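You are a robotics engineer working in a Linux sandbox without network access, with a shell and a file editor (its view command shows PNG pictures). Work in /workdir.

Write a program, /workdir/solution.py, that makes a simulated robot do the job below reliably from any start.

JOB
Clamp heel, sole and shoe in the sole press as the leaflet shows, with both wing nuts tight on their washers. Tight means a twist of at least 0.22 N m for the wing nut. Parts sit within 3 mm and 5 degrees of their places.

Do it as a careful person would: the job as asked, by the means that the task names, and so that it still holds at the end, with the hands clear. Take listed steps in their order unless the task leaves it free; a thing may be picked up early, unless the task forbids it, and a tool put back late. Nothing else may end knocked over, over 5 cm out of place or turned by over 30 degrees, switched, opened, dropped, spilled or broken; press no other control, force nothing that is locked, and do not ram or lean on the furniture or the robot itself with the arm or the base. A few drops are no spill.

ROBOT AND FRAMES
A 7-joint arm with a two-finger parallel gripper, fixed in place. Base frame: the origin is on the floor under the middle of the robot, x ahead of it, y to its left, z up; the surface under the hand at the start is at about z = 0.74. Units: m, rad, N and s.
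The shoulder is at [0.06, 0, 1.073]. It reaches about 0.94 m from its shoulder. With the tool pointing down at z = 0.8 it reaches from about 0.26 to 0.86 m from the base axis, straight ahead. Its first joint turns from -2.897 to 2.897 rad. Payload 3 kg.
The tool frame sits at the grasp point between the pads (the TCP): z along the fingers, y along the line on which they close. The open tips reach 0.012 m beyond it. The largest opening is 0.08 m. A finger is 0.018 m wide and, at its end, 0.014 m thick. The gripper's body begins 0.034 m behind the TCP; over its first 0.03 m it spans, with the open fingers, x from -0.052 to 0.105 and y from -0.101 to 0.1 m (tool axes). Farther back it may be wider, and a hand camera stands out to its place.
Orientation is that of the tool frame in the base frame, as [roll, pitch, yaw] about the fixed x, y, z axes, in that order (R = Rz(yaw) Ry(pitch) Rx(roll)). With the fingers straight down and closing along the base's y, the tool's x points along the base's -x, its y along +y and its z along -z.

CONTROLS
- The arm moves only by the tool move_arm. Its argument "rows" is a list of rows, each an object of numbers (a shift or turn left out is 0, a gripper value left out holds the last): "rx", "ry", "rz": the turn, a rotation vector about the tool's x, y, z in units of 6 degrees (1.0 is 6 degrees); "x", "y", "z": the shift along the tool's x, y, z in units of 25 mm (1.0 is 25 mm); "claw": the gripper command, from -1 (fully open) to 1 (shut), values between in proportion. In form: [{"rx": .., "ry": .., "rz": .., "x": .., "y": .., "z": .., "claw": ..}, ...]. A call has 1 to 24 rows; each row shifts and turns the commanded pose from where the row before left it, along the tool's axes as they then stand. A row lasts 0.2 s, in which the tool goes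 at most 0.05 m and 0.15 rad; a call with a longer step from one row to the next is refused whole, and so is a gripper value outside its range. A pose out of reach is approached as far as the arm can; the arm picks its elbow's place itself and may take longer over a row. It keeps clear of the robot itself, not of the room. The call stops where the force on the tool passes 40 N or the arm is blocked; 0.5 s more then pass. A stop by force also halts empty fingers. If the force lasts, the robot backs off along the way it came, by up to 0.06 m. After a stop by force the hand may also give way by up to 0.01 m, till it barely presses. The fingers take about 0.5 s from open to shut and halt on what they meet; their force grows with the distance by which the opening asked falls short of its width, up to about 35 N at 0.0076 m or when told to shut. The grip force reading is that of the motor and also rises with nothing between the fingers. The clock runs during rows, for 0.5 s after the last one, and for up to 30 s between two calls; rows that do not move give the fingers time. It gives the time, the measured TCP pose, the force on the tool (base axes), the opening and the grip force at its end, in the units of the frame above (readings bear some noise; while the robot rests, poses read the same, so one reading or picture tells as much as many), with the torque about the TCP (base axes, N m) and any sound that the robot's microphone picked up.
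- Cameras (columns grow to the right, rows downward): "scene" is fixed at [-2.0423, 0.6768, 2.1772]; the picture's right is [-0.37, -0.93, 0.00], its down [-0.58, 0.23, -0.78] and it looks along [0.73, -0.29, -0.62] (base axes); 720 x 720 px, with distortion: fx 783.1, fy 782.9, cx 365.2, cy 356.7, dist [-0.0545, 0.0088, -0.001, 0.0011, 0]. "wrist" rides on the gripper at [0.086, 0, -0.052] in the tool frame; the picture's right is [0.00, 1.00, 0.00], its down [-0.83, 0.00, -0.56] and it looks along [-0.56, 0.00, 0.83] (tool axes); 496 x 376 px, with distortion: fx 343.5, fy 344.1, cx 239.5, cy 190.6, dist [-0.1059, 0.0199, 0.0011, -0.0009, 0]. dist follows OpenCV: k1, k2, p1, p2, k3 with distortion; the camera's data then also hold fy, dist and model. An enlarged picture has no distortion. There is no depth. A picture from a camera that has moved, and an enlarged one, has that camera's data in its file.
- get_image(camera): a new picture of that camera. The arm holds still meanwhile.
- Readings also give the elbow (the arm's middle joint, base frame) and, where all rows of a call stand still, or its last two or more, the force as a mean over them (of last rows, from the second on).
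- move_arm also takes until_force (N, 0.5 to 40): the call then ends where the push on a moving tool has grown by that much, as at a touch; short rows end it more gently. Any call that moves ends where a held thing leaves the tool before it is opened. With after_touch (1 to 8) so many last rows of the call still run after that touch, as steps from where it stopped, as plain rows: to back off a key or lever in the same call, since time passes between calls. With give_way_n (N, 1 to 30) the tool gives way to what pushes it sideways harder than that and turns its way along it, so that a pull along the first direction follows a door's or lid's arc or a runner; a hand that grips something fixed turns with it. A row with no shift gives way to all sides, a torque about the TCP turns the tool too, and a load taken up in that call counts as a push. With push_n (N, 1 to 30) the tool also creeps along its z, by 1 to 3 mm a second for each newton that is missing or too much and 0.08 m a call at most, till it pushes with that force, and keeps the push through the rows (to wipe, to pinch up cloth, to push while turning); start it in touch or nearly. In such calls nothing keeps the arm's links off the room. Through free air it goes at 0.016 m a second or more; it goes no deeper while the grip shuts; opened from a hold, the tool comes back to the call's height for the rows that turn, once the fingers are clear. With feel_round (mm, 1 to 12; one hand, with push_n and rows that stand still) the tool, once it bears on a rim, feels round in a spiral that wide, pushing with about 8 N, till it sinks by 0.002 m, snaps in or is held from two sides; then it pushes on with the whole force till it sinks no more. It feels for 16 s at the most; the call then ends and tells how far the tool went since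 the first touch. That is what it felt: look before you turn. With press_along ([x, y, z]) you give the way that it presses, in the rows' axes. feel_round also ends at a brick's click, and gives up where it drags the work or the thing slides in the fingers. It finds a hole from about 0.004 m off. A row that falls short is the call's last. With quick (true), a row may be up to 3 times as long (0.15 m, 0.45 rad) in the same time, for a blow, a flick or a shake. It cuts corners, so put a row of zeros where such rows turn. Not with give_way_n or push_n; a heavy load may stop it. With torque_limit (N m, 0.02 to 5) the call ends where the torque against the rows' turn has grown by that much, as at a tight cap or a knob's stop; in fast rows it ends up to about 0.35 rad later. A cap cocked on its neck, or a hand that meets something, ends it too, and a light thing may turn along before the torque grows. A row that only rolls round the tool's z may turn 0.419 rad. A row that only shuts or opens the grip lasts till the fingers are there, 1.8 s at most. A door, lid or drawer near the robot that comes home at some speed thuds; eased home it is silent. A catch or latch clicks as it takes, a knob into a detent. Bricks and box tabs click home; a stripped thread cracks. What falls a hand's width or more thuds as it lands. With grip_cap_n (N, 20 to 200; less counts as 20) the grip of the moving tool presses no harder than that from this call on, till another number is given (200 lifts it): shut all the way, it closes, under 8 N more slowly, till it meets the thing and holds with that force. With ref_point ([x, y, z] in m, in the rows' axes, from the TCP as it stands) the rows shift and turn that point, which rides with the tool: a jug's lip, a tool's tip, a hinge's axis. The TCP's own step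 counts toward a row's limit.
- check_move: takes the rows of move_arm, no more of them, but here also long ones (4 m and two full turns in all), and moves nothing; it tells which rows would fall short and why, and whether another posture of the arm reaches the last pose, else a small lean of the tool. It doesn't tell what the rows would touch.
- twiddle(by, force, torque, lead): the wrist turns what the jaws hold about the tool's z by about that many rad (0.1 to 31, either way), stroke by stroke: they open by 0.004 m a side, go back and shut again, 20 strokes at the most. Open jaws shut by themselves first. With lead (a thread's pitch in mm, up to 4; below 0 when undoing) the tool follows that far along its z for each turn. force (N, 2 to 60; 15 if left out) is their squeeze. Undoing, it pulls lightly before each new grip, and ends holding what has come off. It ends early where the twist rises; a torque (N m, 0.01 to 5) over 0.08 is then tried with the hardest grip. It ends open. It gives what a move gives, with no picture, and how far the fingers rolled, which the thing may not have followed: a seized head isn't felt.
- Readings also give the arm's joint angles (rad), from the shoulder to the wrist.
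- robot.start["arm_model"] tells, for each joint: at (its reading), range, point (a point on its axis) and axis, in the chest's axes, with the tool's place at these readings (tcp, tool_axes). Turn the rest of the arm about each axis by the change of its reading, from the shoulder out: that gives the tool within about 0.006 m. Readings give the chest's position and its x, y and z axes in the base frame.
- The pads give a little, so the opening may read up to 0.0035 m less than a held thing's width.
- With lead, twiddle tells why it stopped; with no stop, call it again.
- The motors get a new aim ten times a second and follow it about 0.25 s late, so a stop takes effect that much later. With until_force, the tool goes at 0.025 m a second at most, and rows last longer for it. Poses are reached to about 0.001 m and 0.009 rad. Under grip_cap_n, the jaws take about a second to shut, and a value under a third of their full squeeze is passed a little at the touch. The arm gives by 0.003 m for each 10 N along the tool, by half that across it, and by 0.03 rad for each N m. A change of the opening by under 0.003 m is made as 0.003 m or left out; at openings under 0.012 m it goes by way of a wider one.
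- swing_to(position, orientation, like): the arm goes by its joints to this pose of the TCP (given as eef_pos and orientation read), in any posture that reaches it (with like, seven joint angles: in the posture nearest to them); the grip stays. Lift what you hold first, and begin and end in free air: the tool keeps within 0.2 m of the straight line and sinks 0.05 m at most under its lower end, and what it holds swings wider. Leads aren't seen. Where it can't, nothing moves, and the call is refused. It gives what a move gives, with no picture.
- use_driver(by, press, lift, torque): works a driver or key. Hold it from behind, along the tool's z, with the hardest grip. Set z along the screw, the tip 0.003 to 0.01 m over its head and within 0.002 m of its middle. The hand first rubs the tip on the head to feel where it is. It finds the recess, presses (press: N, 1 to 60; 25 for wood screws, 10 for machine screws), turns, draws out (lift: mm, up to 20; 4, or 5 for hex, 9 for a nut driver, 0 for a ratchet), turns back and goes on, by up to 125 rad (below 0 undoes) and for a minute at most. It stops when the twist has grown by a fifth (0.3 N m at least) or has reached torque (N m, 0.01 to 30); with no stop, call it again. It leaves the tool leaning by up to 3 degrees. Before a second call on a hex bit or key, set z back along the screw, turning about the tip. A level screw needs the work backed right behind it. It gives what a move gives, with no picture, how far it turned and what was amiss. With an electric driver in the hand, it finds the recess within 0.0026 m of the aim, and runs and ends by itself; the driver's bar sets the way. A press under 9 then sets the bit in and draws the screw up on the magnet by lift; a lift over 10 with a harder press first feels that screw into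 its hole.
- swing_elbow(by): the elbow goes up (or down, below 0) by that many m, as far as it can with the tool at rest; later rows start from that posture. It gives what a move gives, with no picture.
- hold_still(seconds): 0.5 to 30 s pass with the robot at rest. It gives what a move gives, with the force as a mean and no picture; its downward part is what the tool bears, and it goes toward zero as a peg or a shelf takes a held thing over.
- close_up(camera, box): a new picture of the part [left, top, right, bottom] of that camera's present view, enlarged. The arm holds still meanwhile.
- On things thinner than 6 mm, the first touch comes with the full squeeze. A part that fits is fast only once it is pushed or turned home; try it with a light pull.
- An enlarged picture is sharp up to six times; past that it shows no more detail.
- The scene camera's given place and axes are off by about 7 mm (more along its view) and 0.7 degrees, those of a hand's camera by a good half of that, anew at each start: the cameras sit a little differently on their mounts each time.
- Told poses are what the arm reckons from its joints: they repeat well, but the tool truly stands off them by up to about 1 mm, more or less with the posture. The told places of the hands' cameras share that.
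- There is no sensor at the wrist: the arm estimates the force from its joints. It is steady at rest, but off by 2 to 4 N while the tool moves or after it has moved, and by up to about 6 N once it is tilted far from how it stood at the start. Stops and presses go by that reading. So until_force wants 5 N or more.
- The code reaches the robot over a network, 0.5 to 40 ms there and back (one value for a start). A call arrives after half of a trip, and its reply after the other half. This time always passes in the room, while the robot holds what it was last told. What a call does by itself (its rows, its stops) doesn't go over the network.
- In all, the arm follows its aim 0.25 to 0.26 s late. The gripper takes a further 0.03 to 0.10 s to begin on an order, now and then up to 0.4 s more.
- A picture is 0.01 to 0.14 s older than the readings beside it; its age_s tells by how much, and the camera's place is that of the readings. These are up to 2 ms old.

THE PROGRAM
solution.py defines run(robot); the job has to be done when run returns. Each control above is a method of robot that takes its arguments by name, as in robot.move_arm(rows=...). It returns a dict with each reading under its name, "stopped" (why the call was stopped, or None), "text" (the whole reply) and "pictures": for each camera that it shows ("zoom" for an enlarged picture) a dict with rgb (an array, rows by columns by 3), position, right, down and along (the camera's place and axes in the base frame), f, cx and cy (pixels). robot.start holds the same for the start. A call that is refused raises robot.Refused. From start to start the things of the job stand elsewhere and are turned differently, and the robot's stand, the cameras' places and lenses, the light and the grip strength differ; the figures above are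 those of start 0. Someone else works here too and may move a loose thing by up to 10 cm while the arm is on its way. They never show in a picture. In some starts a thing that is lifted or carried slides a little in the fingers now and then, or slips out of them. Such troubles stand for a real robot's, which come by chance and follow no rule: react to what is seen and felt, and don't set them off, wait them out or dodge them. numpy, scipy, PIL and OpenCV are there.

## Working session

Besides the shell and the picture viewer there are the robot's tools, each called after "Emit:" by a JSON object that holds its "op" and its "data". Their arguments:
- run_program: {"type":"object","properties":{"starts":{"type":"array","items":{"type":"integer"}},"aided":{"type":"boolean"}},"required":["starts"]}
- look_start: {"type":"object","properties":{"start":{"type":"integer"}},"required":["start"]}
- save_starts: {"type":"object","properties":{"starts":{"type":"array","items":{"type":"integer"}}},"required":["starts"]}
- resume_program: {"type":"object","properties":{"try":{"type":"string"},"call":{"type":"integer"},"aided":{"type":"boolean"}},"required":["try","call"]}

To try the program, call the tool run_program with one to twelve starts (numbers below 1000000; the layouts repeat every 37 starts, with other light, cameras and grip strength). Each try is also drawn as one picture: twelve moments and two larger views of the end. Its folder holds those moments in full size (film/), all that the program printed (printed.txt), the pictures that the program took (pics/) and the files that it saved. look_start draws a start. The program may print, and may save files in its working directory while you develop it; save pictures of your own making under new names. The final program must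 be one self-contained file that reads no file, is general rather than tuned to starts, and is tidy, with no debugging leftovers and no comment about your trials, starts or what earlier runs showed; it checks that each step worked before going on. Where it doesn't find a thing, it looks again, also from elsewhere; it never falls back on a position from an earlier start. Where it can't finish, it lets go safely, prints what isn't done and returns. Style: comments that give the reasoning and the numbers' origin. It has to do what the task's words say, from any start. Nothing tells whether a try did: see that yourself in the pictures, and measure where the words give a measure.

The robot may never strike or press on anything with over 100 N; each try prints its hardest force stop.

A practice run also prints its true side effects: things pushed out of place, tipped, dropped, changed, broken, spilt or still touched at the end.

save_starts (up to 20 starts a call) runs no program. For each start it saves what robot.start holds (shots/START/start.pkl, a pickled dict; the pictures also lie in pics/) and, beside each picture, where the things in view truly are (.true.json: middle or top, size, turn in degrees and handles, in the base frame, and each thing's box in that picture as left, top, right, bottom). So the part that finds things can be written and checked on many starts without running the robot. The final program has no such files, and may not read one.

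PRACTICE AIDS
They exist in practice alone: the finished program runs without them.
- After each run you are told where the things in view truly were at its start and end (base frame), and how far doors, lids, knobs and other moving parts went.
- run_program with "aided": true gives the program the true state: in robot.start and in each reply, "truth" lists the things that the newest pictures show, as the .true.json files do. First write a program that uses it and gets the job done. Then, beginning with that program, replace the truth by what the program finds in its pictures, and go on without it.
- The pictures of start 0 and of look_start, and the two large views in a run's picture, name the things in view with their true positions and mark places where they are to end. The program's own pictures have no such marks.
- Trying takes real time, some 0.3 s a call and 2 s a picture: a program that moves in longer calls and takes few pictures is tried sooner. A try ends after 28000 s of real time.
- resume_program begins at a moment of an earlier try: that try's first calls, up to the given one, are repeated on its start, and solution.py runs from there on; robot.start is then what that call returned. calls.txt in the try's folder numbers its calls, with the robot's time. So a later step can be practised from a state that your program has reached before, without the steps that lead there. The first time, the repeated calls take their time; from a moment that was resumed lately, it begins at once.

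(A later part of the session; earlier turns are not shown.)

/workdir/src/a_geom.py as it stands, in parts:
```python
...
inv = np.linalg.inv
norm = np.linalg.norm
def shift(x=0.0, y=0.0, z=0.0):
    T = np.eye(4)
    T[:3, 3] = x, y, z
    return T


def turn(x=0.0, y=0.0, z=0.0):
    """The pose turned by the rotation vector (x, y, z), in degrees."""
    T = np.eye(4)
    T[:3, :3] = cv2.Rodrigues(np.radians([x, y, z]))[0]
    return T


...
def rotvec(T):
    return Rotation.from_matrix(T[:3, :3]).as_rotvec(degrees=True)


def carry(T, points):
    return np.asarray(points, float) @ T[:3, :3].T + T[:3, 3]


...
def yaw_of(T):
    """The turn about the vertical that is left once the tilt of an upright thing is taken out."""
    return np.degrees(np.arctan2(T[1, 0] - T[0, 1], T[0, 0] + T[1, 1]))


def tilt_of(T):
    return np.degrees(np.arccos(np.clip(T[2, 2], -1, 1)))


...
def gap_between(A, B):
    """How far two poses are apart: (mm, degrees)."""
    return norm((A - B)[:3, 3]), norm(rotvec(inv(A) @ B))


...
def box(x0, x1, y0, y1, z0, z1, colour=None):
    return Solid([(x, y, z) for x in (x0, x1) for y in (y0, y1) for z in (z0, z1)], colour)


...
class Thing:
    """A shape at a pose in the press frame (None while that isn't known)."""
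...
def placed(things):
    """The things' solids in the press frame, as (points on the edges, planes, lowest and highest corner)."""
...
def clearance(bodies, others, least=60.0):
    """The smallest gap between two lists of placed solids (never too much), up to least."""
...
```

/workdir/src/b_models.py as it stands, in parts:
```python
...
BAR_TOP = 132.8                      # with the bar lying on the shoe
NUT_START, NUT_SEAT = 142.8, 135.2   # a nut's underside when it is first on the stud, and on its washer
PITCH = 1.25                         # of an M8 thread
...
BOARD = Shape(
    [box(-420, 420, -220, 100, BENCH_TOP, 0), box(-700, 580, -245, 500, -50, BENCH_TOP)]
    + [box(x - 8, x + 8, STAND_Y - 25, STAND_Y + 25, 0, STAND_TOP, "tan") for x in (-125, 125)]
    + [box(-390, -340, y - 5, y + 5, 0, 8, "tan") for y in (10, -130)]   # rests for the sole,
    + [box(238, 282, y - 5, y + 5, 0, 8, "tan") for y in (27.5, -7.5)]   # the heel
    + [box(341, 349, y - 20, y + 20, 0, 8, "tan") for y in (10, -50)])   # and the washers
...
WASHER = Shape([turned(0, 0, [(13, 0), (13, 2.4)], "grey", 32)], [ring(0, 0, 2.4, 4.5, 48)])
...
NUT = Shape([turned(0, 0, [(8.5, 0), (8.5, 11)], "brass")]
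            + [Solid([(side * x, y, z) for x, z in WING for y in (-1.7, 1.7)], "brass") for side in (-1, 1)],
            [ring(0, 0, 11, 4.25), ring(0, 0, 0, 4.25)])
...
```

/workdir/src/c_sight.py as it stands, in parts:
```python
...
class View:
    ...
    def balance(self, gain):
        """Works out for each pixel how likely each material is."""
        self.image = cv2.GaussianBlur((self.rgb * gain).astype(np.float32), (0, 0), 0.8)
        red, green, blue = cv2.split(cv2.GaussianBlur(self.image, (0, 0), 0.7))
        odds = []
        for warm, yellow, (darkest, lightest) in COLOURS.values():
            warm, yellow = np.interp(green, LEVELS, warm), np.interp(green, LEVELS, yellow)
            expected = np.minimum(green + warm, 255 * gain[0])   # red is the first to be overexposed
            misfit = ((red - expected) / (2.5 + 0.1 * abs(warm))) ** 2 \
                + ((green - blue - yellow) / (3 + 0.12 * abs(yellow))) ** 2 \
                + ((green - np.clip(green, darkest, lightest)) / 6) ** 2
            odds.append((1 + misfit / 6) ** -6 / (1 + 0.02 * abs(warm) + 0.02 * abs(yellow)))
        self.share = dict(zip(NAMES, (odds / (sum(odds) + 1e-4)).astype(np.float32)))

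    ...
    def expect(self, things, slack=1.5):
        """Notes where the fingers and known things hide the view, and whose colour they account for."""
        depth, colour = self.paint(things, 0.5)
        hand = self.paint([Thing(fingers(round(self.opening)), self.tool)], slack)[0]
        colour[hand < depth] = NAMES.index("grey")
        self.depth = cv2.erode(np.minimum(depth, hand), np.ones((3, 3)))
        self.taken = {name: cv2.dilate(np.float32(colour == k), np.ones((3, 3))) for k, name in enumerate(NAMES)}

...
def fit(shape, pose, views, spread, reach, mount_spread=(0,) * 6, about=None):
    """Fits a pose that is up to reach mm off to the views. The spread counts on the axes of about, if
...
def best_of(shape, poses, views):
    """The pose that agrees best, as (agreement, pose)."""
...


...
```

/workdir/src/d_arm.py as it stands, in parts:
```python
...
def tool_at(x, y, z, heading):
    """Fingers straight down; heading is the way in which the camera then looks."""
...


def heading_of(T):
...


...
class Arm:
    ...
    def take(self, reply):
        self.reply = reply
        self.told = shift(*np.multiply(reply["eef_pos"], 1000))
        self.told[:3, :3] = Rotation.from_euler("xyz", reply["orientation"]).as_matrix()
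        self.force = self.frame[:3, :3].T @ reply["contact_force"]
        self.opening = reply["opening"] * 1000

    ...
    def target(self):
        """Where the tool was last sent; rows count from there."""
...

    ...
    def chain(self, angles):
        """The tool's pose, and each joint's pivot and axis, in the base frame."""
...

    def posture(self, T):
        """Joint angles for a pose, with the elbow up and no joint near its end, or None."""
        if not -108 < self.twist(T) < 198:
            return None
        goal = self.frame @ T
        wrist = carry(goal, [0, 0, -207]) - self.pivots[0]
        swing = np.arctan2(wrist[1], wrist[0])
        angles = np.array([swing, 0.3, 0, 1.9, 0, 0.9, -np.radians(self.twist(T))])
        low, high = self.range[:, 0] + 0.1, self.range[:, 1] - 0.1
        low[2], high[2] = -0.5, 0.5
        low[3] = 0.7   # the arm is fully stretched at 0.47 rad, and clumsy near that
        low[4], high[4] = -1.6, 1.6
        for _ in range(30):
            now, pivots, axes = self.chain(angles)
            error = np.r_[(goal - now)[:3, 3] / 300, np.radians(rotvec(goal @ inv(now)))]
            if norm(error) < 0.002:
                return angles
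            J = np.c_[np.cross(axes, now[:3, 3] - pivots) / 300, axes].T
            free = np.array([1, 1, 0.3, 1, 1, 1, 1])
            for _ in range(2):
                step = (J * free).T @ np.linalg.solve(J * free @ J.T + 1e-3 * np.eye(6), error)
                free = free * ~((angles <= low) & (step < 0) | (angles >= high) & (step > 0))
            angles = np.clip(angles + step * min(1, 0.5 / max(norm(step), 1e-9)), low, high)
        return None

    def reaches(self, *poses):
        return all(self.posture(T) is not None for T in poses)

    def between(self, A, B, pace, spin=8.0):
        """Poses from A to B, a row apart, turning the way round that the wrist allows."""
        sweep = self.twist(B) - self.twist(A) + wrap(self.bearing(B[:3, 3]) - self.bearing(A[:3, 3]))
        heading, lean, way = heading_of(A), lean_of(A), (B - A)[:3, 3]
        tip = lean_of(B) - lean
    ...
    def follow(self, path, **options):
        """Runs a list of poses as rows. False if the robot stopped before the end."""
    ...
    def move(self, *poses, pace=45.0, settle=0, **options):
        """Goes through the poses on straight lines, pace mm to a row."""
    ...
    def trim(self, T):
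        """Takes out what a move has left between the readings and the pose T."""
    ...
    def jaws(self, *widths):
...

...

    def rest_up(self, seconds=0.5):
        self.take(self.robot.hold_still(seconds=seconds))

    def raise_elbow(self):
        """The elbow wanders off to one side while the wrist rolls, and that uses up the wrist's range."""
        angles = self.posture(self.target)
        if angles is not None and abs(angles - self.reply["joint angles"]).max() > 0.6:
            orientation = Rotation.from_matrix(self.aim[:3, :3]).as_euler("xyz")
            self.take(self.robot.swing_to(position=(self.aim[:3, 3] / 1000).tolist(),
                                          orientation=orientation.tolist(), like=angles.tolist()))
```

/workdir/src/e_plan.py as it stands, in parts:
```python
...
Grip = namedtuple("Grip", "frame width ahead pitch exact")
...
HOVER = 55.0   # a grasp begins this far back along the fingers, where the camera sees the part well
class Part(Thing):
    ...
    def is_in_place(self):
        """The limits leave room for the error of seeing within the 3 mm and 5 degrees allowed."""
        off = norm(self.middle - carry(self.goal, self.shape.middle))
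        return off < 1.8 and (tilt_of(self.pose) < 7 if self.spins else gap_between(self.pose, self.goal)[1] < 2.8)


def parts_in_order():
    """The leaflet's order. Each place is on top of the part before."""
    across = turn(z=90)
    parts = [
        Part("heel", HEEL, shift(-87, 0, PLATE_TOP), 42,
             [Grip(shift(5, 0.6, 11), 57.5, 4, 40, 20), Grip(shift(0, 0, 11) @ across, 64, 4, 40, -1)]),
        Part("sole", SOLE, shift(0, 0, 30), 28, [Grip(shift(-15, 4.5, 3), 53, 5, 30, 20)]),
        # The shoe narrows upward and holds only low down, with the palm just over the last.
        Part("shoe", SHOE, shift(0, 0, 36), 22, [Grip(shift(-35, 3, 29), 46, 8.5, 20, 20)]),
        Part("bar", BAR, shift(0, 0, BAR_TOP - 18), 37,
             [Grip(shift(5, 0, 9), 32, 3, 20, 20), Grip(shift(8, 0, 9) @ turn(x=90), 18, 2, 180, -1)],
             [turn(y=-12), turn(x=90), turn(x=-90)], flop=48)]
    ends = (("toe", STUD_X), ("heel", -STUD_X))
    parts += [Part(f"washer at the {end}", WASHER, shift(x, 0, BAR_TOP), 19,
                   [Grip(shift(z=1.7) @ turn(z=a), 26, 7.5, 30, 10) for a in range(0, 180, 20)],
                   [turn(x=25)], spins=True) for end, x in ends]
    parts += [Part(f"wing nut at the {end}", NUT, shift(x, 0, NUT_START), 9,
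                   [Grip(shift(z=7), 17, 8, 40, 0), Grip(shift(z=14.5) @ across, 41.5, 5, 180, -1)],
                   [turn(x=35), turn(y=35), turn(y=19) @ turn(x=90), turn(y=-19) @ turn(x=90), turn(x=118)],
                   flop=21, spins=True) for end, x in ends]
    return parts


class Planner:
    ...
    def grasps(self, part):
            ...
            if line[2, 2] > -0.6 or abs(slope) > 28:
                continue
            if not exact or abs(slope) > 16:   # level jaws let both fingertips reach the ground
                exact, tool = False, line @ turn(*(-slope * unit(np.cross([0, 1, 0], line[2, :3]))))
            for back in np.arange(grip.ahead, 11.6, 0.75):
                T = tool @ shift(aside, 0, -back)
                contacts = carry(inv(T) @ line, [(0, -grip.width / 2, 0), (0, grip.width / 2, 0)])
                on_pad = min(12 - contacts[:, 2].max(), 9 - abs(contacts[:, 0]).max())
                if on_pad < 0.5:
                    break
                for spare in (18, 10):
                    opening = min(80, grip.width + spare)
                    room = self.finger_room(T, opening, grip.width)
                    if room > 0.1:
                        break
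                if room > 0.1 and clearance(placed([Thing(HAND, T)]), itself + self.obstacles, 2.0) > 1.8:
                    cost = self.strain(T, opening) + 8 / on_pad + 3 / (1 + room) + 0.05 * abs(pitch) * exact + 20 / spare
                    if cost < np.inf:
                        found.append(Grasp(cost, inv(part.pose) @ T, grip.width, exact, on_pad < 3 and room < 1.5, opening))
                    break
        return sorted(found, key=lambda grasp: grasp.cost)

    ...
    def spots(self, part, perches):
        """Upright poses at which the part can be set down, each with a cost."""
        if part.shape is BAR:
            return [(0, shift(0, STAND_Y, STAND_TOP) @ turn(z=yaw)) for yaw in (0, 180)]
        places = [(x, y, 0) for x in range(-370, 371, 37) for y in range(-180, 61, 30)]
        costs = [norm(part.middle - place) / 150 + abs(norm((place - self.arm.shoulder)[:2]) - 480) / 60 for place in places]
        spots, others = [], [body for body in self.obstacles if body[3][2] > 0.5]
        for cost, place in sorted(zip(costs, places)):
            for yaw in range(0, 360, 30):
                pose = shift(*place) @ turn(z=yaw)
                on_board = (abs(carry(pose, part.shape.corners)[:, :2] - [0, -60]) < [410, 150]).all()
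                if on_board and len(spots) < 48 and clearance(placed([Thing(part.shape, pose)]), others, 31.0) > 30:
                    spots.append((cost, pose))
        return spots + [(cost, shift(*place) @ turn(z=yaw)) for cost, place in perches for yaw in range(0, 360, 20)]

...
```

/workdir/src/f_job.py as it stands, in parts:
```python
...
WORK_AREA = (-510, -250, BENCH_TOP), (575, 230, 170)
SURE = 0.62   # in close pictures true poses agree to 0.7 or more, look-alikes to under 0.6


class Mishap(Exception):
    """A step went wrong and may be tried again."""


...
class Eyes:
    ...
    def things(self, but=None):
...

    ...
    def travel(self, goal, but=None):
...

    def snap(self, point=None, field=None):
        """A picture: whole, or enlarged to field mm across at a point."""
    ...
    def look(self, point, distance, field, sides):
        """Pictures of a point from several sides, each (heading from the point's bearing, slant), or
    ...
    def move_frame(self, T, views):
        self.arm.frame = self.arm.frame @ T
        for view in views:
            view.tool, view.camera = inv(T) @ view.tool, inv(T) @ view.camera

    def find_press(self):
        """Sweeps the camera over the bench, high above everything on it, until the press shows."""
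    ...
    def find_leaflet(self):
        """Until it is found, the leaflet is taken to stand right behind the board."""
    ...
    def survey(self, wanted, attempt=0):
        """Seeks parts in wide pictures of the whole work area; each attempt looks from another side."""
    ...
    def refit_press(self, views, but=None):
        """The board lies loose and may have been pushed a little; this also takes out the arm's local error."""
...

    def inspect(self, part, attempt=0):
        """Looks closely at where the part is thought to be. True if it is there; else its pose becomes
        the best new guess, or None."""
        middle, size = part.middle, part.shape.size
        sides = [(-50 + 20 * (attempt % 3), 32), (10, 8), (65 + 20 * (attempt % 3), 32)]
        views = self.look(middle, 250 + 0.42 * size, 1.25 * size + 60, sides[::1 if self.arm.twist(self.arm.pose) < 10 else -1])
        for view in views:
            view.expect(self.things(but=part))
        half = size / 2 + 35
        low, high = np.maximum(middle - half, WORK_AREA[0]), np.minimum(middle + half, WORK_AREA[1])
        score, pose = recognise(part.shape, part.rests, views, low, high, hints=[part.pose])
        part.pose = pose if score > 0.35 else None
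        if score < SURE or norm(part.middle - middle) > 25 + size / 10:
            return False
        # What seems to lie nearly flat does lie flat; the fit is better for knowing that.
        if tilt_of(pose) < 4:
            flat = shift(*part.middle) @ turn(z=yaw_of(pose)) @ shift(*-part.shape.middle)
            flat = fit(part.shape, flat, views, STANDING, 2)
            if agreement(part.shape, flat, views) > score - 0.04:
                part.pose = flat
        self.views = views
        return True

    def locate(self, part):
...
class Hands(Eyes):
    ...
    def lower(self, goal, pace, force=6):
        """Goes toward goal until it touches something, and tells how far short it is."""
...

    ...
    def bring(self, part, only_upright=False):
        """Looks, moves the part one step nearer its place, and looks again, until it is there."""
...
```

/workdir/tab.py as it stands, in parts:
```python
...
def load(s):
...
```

```bash
cd /workdir && grep -E "^(tight|open)" runs/014_start2/printed.txt; grep -A1 -E "^(tight)" runs/014_start2/printed.txt | grep "^n" | cut -c1-40
python - <<'E'
s=open('src/d_arm.py').read()
a=s.index("    def posture(");b=s.index("    def reaches(")
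s=s[:a]+'''    def posture(self, T):
        """Joint angles for a pose, with no joint near its end, or None. The elbow is up, but close to
        the base it has to go out to one side."""
        if not -108 < self.twist(T) < 198:
            return None
        goal = self.frame @ T
        wrist = carry(goal, [0, 0, -207]) - self.pivots[0]
        swing, roll = np.arctan2(wrist[1], wrist[0]), -np.radians(self.twist(T))
        angles = self.solve(goal, [swing, 0.3, 0, 1.9, 0, 0.9, roll], 0.5)
        if angles is None and norm(wrist) < 330:
            angles = self.solve(goal, [swing + 0.9, -0.7, -1.1, 2.9, -1, 0.8, roll + 0.6], 1.2)
        return angles

    def solve(self, goal, angles, elbow_out):
        low, high = self.range[:, 0] + 0.1, self.range[:, 1] - 0.1
        low[1:5] = -1.35, -elbow_out, 0.7, -1.6   # the arm is fully stretched at 0.47 rad, and clumsy near that
        high[2:5] = elbow_out, 3.02, 1.6
        angles = np.array(angles)
        for _ in range(30):
            now, pivots, axes = self.chain(angles)
            error = np.r_[(goal - now)[:3, 3] / 300, np.radians(rotvec(goal @ inv(now)))]
            if norm(error) < 0.002:
                return angles
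            J = np.c_[np.cross(axes, now[:3, 3] - pivots) / 300, axes].T
            free = np.array([1, 1, 0.3, 1, 1, 1, 1])
            for _ in range(2):
                step = (J * free).T @ np.linalg.solve(J * free @ J.T + 1e-3 * np.eye(6), error)
                free = free * ~((angles <= low) & (step < 0) | (angles >= high) & (step > 0))
            angles = np.clip(angles + step * min(1, 0.5 / max(norm(step), 1e-9)), low, high)
        return None

'''+s[b:]
s=s.replace('''        if angles is not None and abs(angles - self.reply["joint angles"]).max() > 0.6:''','''        if angles is not None and abs(angles[2]) < 0.5 and abs(angles - self.reply["joint angles"]).max() > 0.7:''')
s=s.replace('''    def rest_up(self, seconds=0.5):
        self.take(self.robot.hold_still(seconds=seconds))
''','''    def roll(self, angle, pace, **options):
        """Turns the tool about its own axis (clockwise from above), pace degrees to a row."""
        count = int(np.ceil(abs(angle) / pace))
        done = self.follow([self.target @ turn(z=a) for a in np.linspace(0, angle, count + 1)[1:]], **options)
        self.aim = self.told.copy()
        return done
''')
s=s.replace('''        self.force = self.frame[:3, :3].T @ reply["contact_force"]
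''','''        self.torque = reply["moment"][2]
''')
open('src/d_arm.py','w').write(s)

s=open('src/c_sight.py').read()
s=s.replace('''        red, green, blue = cv2.split(cv2.GaussianBlur(self.image, (0, 0), 0.7))
''','''        smooth = cv2.GaussianBlur(self.image, (0, 0), 0.7)
        smooth[(self.rgb.min(2) > 200) & (np.ptp(self.rgb, axis=2) < 22)] = 220   # glaring white has no cast left
        red, green, blue = cv2.split(smooth)
''')
open('src/c_sight.py','w').write(s)

s=open('src/b_models.py').read()
s=s.replace("box(-700, 580, -245, 500","box(-700, 580, -252, 500")
open('src/b_models.py','w').write(s)

s=open('src/e_plan.py').read()
s=s.replace('''[Grip(shift(z=7), 17, 8, 40, 0), Grip(shift(z=14.5) @ across, 41.5, 5, 180, -1)],''',
'''[Grip(shift(z=7), 17, 8, 40, 0), Grip(shift(z=14.5) @ across, 41.5, 5, 180, -1)]
                   + [Grip(shift(x, 0, 17.5), 3.4, 7, 40, -1) for x in (-15, 15)],''')
s=s.replace('''                if on_pad < 0.5:
                    break
''','''                if on_pad < 0.5:
                    break
                need = -0.8 if on_pad < 1.3 else 0.1   # at the very tips, touch decides
''').replace('''                    if room > 0.1:
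                        break
                if room > 0.1 and''','''                    if room > need:
                        break
                if room > need and''').replace("3 / (1 + room) + 0.05 * abs(pitch) * exact + 20 / spare","3 / (1 + abs(room)) + 0.1 * abs(pitch) * exact + 20 / spare")
s=s.replace('''        for cost, place in sorted(zip(costs, places)):
            for yaw in range(0, 360, 30):
''','''        for cost, place in sorted(zip(costs, places)):
            if len(spots) > 60 or any(norm(spot[:3, 3] - place) < 70 for _, spot in spots):
                continue
            for yaw in range(0, 360, 30):
''').replace("if on_board and len(spots) < 48 and","if on_board and").replace("< [410, 150]","< [400, 135]")
s=s.replace('''        off = norm(self.middle - carry(self.goal, self.shape.middle))
        return off < 1.8 and (tilt_of(self.pose) < 7 if self.spins else gap_between(self.pose, self.goal)[1] < 2.8)
''','''        off = self.middle - carry(self.goal, self.shape.middle)
        if self.spins:   # what is round a stud and low enough can't be wrong
            return norm(off[:2]) < 3 and -9 < off[2] < (1.4 if self.shape is NUT else 3) and tilt_of(self.pose) < 7
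        return norm(off[:2]) < 1.7 and abs(off[2]) < 2.5 and gap_between(self.pose, self.goal)[1] < 2.8
''')
open('src/e_plan.py','w').write(s)

s=open('src/f_job.py').read()
s=s.replace('''        self.views = views
        return True
''','''        # Nor does a part sink into the board or hover just over it.
        height = clearance(placed([part]), placed([Thing(BOARD, np.eye(4))]))
        if abs(height) < 1.5 and abs(clearance(placed([Thing(part.shape, shift(z=-height) @ part.pose)]),
                                               placed([Thing(BOARD, np.eye(4))]))) < 0.05:
            part.pose = shift(z=-height / 2) @ part.pose
        return True
''')
s=s.replace('''        for view in views:
            view.expect(self.things(but=part))
        half = size / 2 + 35
''','''        if norm(middle - part.goal[:3, 3]) < 50:
            self.refit_press(views)
        for view in views:
            view.expect(self.things(but=part))
        half = size / 2 + 35
''')
s+='''

class Job(Hands):
    """Works the wing nuts, and keeps the order of the steps."""

    def start_thread(self, nut):
        """Two thirds of a turn about the held nut's own axis, pressing lightly, let the thread take."""
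        arm = self.arm
        axis = (arm.target @ self.load.pose)[:3, 3]
        arm.follow([shift(*axis) @ turn(z=-angle) @ shift(*-axis) @ arm.target for angle in range(8, 241, 8)],
                   push_n=5, torque_limit=0.3)
        arm.aim = arm.told.copy()
        nut.pose = shift(z=-0.7) @ nut.goal @ turn(z=yaw_of(arm.pose @ self.load.pose))

    def reach_nut(self, nut):
        """Sets the open fingers beside the hub, with the wrist wound back for a stroke."""
        arm = self.arm

        def beside():
            T = tool_at(*nut.pose[:2, 3], NUT_SEAT + 15.5, yaw_of(nut.pose))   # fingertips just over the washer
            return T if 5 < arm.twist(T) <= 185 else T @ turn(z=180)

        arm.jaws(OVER_WINGS)
        self.travel(shift(z=HOVER) @ beside())
        arm.raise_elbow()
        views = [self.snap(nut.middle, 90)]
        views[0].expect(self.things(but=nut))
        poses = [fit(NUT, nut.pose @ turn(z=a), views, (1, 1, 0.2, 0, 0, 15), 4) for a in range(0, 180, 20)]
        score, pose = best_of(NUT, poses, views)
        if score < 0.5:
            raise Mishap(f"the {nut.name} is not on its stud")
        nut.pose = pose
        arm.move(shift(z=30) @ beside())
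        if self.lower(beside(), 5, force=8) > 3:
            raise Mishap(f"the fingers met something at the {nut.name}")
        arm.trim(beside())

    def leave_nut(self):
        self.arm.jaws(OVER_WINGS)
        self.arm.move(shift(z=HOVER) @ self.arm.target, pace=20)

    def screw(self, nut, angle, pace, pressed=0):
        """Turns a nut on in strokes of half a turn, the first ones pressed. True if it came to bear."""
        arm = self.arm
        self.reach_nut(nut)
        place, free = arm.pose[:3, 3], True
        while angle > 0 and free:
            arm.jaws(0)
            stroke, before = min(angle, 180), arm.twist(arm.pose)
            free = arm.roll(stroke, pace, torque_limit=0.2, **({"push_n": 4} if pressed > 0 else {}))
            gone = before - arm.twist(arm.pose)
            nut.pose = nut.pose @ turn(z=-gone) @ shift(z=-PITCH * gone / 360)
            angle, pressed = angle - stroke, pressed - 1
            if angle > 0 and free:
                arm.jaws(OVER_WINGS)
                arm.roll(-180, 23)
                if norm(arm.pose[:3, 3] - place) > 0.9:
                    arm.trim(tool_at(*place, heading_of(arm.pose)))
        self.leave_nut()
        return not free

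    def gap_under(self, nut, washer):
        """The gap between a nut and its washer, from low pictures that show both."""
        views = self.look(washer.middle + [0, 0, 8], 260, 75, [(-70, 52), (50, 52), (150, 45)])
        spread = (1, 1, 4, 0, 0, 15)
        for view in views:
            view.expect(self.things(but=nut))
        poses = [fit(NUT, shift(z=z - nut.pose[2, 3]) @ nut.pose, views, spread, 4) for z in (NUT_START, NUT_SEAT + 2)]
        score, pose = best_of(NUT, poses, views)
        if score < SURE:
            raise Mishap(f"the {nut.name} is not on its stud")
        nut.pose = pose
        for view in views:
            view.expect(self.things(but=washer))
        return nut.pose[2, 3] - fit(WASHER, washer.goal, views, (1, 1, 2, 0, 0, 0), 2)[2, 3] - (NUT_SEAT - BAR_TOP)

    def tighten(self, nut):
        """Turns on in small steps until the twist is well over the one asked for. The pads slip on the
        hub at about 0.3 N m; from there the wings bear on the fingers' sides."""
        arm = self.arm
        self.reach_nut(nut)
        arm.jaws(0)
        twist = 0
        for _ in range(40):
            arm.roll(1.5 if twist > 0.25 else 3, 1.5)
            twist = arm.torque
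            if twist > FIRM:
                break
        arm.jaws(OVER_WINGS)
        twist -= max(arm.torque, 0)   # what is read with open fingers is the reading's own error
        self.leave_nut()
        return twist > 1.5 * TIGHT

    def clamp(self):
        """The bar rocks on the shoe, so both nuts come down to their washers before either bears."""
        washers, nuts = self.parts[4:6], self.parts[6:]
        for nut, washer in zip(nuts, washers):
            gap = nut.pose[2, 3] - NUT_SEAT
            for _ in range(4):
                if gap > 2.2:
                    self.screw(nut, 180 * int((gap - 1) / PITCH * 2), 15, pressed=2 * (gap > 6))
                gap = self.gap_under(nut, washer)
                if gap <= 2.2:
                    break
            else:
                raise Mishap(f"the {nut.name} does not run down")
            if gap > 0.3:
                self.screw(nut, (gap - 0.2) / PITCH * 360, 10)
        for _ in range(8):
            if all([self.screw(nut, 90, 3.8) for nut in nuts]):
                break
        # Drawing up one nut can ease the other, so it takes a second round in which both are firm.
        firm = 0
        for nut in nuts * 5:
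            firm = firm + 1 if self.tighten(nut) else 0
            if firm == 4:
                return
        raise Mishap("the wing nuts did not come tight")

    def work(self):
        self.arm.jaws(80)
        self.find_press()
        self.find_leaflet()
        self.survey(self.parts)
        # A bar that lies on its side is set on its stands while there is still room round the press.
        bar = self.parts[3]
        if bar.pose is None or tilt_of(bar.pose) > 30:
            self.bring(bar, only_upright=True)
        for part in self.parts:
            self.bring(part)
            part.fitted = True
        self.clamp()

    def withdraw(self):
        self.arm.move(shift(z=max(0, 280 - self.arm.target[2, 3])) @ self.arm.target, pace=25)


def run(robot):
    job = Job(robot)
    try:
        job.work()
    except (Stuck, Mishap, robot.Refused) as trouble:
        print(f"Not done: {trouble}.")
    job.withdraw()
'''
s=s.replace('''class Mishap(''','''TIGHT, FIRM = 0.22, 0.5   # N m: asked for, and aimed at with readings that are off by up to 0.15
OVER_WINGS = 54           # the opening that passes a nut's wings, 42 mm across


class Mishap(''',1).replace("under 0.6\n\n\nTIGHT","under 0.6\nTIGHT")
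open('src/f_job.py','w').write(s)
E
rm /tmp/scene*.pkl
export OMP_NUM_THREADS=1 OPENBLAS_NUM_THREADS=1; (python t5.py 1 3 4 7 9 10 11 > /tmp/a 2>&1 & python t5.py 12 13 16 17 24 25 26 30 > /tmp/b 2>&1; wait; cat /tmp/a /tmp/b | cut -c1-130)
```

```text
opening: 0.0148
tight 347.2 [150.    0.3 150.4] h94.1 F [ 2.  -1.3  0.1] M 0.36 open 14.8 q3 -0.066 
tight 349.7 [150.    0.1 150.5] h90.1 F [-0.5 -2.5  1.9] M 0.34 open 15.2 q3 -0.077 
tight 352.2 [149.9   0.1 150.4] h87.2 F [-0.7 -1.6 -0.2] M 0.97 open 15.6 q3 -0.082 
open 353.1 [150.   -0.  150.4] h85.2 F [-1.3 -1.   1. ] M -0.1 open 51.7 q3 -0.087 
n [([150.0, -0.2, 143.3], -59, 0), ([285
n [([150.0, -0.2, 143.3], -59, 0), ([285
n [([150.0, -0.2, 143.3], -59, 0), ([285
leaflet 0.8448525831934777 [  7.82 279.96  -6.52   0.     0.   -10.75]
START 1
   heel t0 detour t0 44 c4 o80  (260,10,24 tw119 ln0) (222,-120,15 tw93 ln0) top65  1.8/1.9s
   bar t0 direct 4 c6 o50  (-29,-201,63 tw96 ln10) (6,0,127 tw-88 ln10) top177 JUMP 0.2/0.5s
   wing n t42 detour t4 15 c5 o21  (186,-223,26 tw39 ln2) (275,-81,25 tw-25 ln37) top63  5.8/5.9s
leaflet 0.1835324486715651 [   0.09  144.12   -8.82   -0.     -0.   -177.09]
START 3
  NOPLAN heel 51 [259.81   8.65   9.37   0.     0.    89.94]
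  NOPLAN sole 2 [-365.54  -59.71    8.      0.      0.     90.33]
  NOPLAN shoe 6 [-250.97  -60.28    0.      0.      0.     90.02]
   bar t0 direct 5 c8 o50  (6,-170,68 tw72 ln20) (6,-0,127 tw76 ln20) top247  0.1/0.1s
  NOPLAN wing nut at the toe 117 [ 260.   -234.32   -9.75   -0.     -0.   -173.77]
  NOPLAN wing nut at the heel 16 [425.24 -17.74  -0.53  47.81  84.29  66.05]
leaflet 0.8548352858493526 [  1.29 241.1   -6.79   0.     0.    -0.12]
START 4
   bar t90 detour t32 31 c5 o36  (47,-200,18 tw-17 ln10) (10,-179,87 tw-68 ln58) top138  0.7/0.8s
   heel t8 direct 37 c6 o76  (260,63,20 tw105 ln8) (-82,1,29 tw89 ln0) top177  0.4/0.6s
   wing n t8 detour t0 113 c6 o21  (421,13,18 tw81 ln7) (240,-180,24 tw130 ln3) top55  2.7/2.8s
leaflet 0.7942864574181516 [101.71 223.93  -7.65   0.     0.    -1.25]
START 7
   bar t4 direct 10 c5 o50  (155,-152,66 tw105 ln4) (5,0,127 tw88 ln0) top180  0.1/0.1s
   wing n t90 detour t18 6 c21 o60 tips (-11,-247,2 tw185 ln0) (89,1,154 tw67 ln73) top241  4.5/4.7s
   wing n t0 detour t0 14 c6 o60  (344,91,19 tw12 ln20) (260,-181,19 tw54 ln20) top56  5.4/5.5s
leaflet 0.8472554285982147 [-77.44 274.16  -5.79   0.     0.   -13.04]
START 9
   wing n t38 detour t0 32 c6 o21  (295,-225,25 tw46 ln7) (277,-179,23 tw-43 ln31) top62  3.7/3.8s
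leaflet 0.8697797801609796 [ -4.79 257.45  -5.12   0.     0.   -12.05]
START 10
   bar t90 detour t32 21 c5 o36  (-21,-153,17 tw60 ln10) (10,-179,87 tw-77 ln58) top179  0.8/1.0s
   heel t11 direct 36 c5 o76  (230,30,24 tw107 ln11) (-82,1,29 tw83 ln0) top183  0.4/0.5s
   wing n t11 detour t0 67 c5 o21  (237,-219,19 tw-2 ln0) (239,-181,24 tw122 ln11) top56  2.9/3.0s
leaflet 0.3616938355020089 [ 137.99  249.56  -10.38   -0.     -0.   -138.68]
START 11
  NOPLAN bar 35 [  14.   -131.73   16.32    4.58 -124.8  -125.09]
   heel t11 direct 46 c5 o76  (263,42,23 tw45 ln11) (-82,1,29 tw72 ln0) top182  0.4/0.5s
   sole t0 direct 15 c18 o71  (-370,-78,19 tw133 ln20) (-18,5,41 tw79 ln20) top239  0.1/0.3s
   shoe t0 direct 8 c21 o64  (-254,-97,40 tw140 ln10) (-37,3,76 tw77 ln10) top210  0.1/0.2s
  NOPLAN bar 21 [  14.   -131.73   16.32    4.58 -124.8  -125.09]
   wing n t9 direct 110 c14 o27 tips (437,-132,10 tw119 ln9) (150,0,161 tw160 ln0) top181  1.1/1.2s
leaflet 0.8490161490867697 [100.22 257.31  -6.68   0.     0.    -6.08]
START 12
   heel t0 detour t0 42 c4 o80  (259,9,24 tw112 ln0) (259,-120,15 tw-2 ln0) top73  2.9/3.0s
   bar t12 direct 7 c5 o50  (5,-129,48 tw86 ln12) (5,0,127 tw87 ln0) top181  0.1/0.2s
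  NOPLAN wing nut at the heel 3 [301.84 116.83   3.98   5.39 153.09  91.28]
leaflet 0.5589309257522593 [-25.05 259.74  -6.39   0.     0.     5.88]
START 13
   bar t90 detour t32 19 c5 o36  (-32,-161,17 tw60 ln10) (10,-179,87 tw91 ln58) top132  0.6/0.7s
   wing n t0 detour t0 77 c4 o60  (223,-153,20 tw134 ln0) (259,-180,19 tw-9 ln0) top57  3.8/4.0s
  NOPLAN wing nut at the heel 3 [376.77 118.49   3.29   1.26 154.21  91.91]
leaflet 0.39118608747763123 [  5.61 197.45  -3.44   0.     0.    -0.03]
START 16
   wing n t0 detour t0 104 c5 o21  (391,-223,15 tw-19 ln0) (207,-180,24 tw110 ln0) top52  2.9/3.0s
leaflet 0.8393495419716566 [-44.77 261.02  -5.37   0.     0.    -8.63]
START 17
   heel t9 detour t0 40 c6 o76  (226,29,22 tw80 ln5) (299,-147,15 tw-25 ln10) top76  2.0/2.1s
leaflet 0.8679586582524872 [ 84.36 248.49  -5.81   0.     0.    -1.15]
START 24
   bar t90 detour t32 41 c5 o36  (-3,-100,17 tw98 ln10) (10,-179,87 tw-77 ln58) top190  1.0/1.2s
  NOPLAN heel 14 [ 230.03   20.34    8.57   13.18   -3.37 -151.02]
leaflet 0.8376936014997248 [ 38.82 285.71  -5.38   0.     0.    -8.56]
START 25
   heel t10 direct 37 c6 o76  (257,43,22 tw136 ln10) (-82,1,29 tw75 ln0) top178  0.4/0.5s
   shoe t0 direct 2 c12 o64  (-236,-26,38 tw-24 ln20) (-32,3,74 tw79 ln20) top134  0.0/0.2s
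leaflet 0.8212805125991972 [ 58.81 264.39  -7.48   0.     0.     8.47]
START 26
  NOPLAN bar 0 [ 135.26 -197.52   15.31   -0.39  127.19 -126.76]
  NOPLAN bar 0 [ 135.26 -197.52   15.31   -0.39  127.19 -126.76]
leaflet 0.867121707254198 [ -2.03 289.66  -5.05   0.     0.    -1.45]
START 30
   bar t90 detour t32 12 c14 o36  (111,-121,22 tw-91 ln10) (7,-176,91 tw76 ln58) top267  0.8/1.0s
   heel t13 direct 47 c8 o68  (254,41,23 tw85 ln13) (-82,1,29 tw78 ln0) top178  0.6/0.7s
   wing n t118 detour t21 32 c17 o60 tips (462,-171,5 tw-45 ln18) (94,-1,155 tw87 ln79) top251  5.6/5.9s
```

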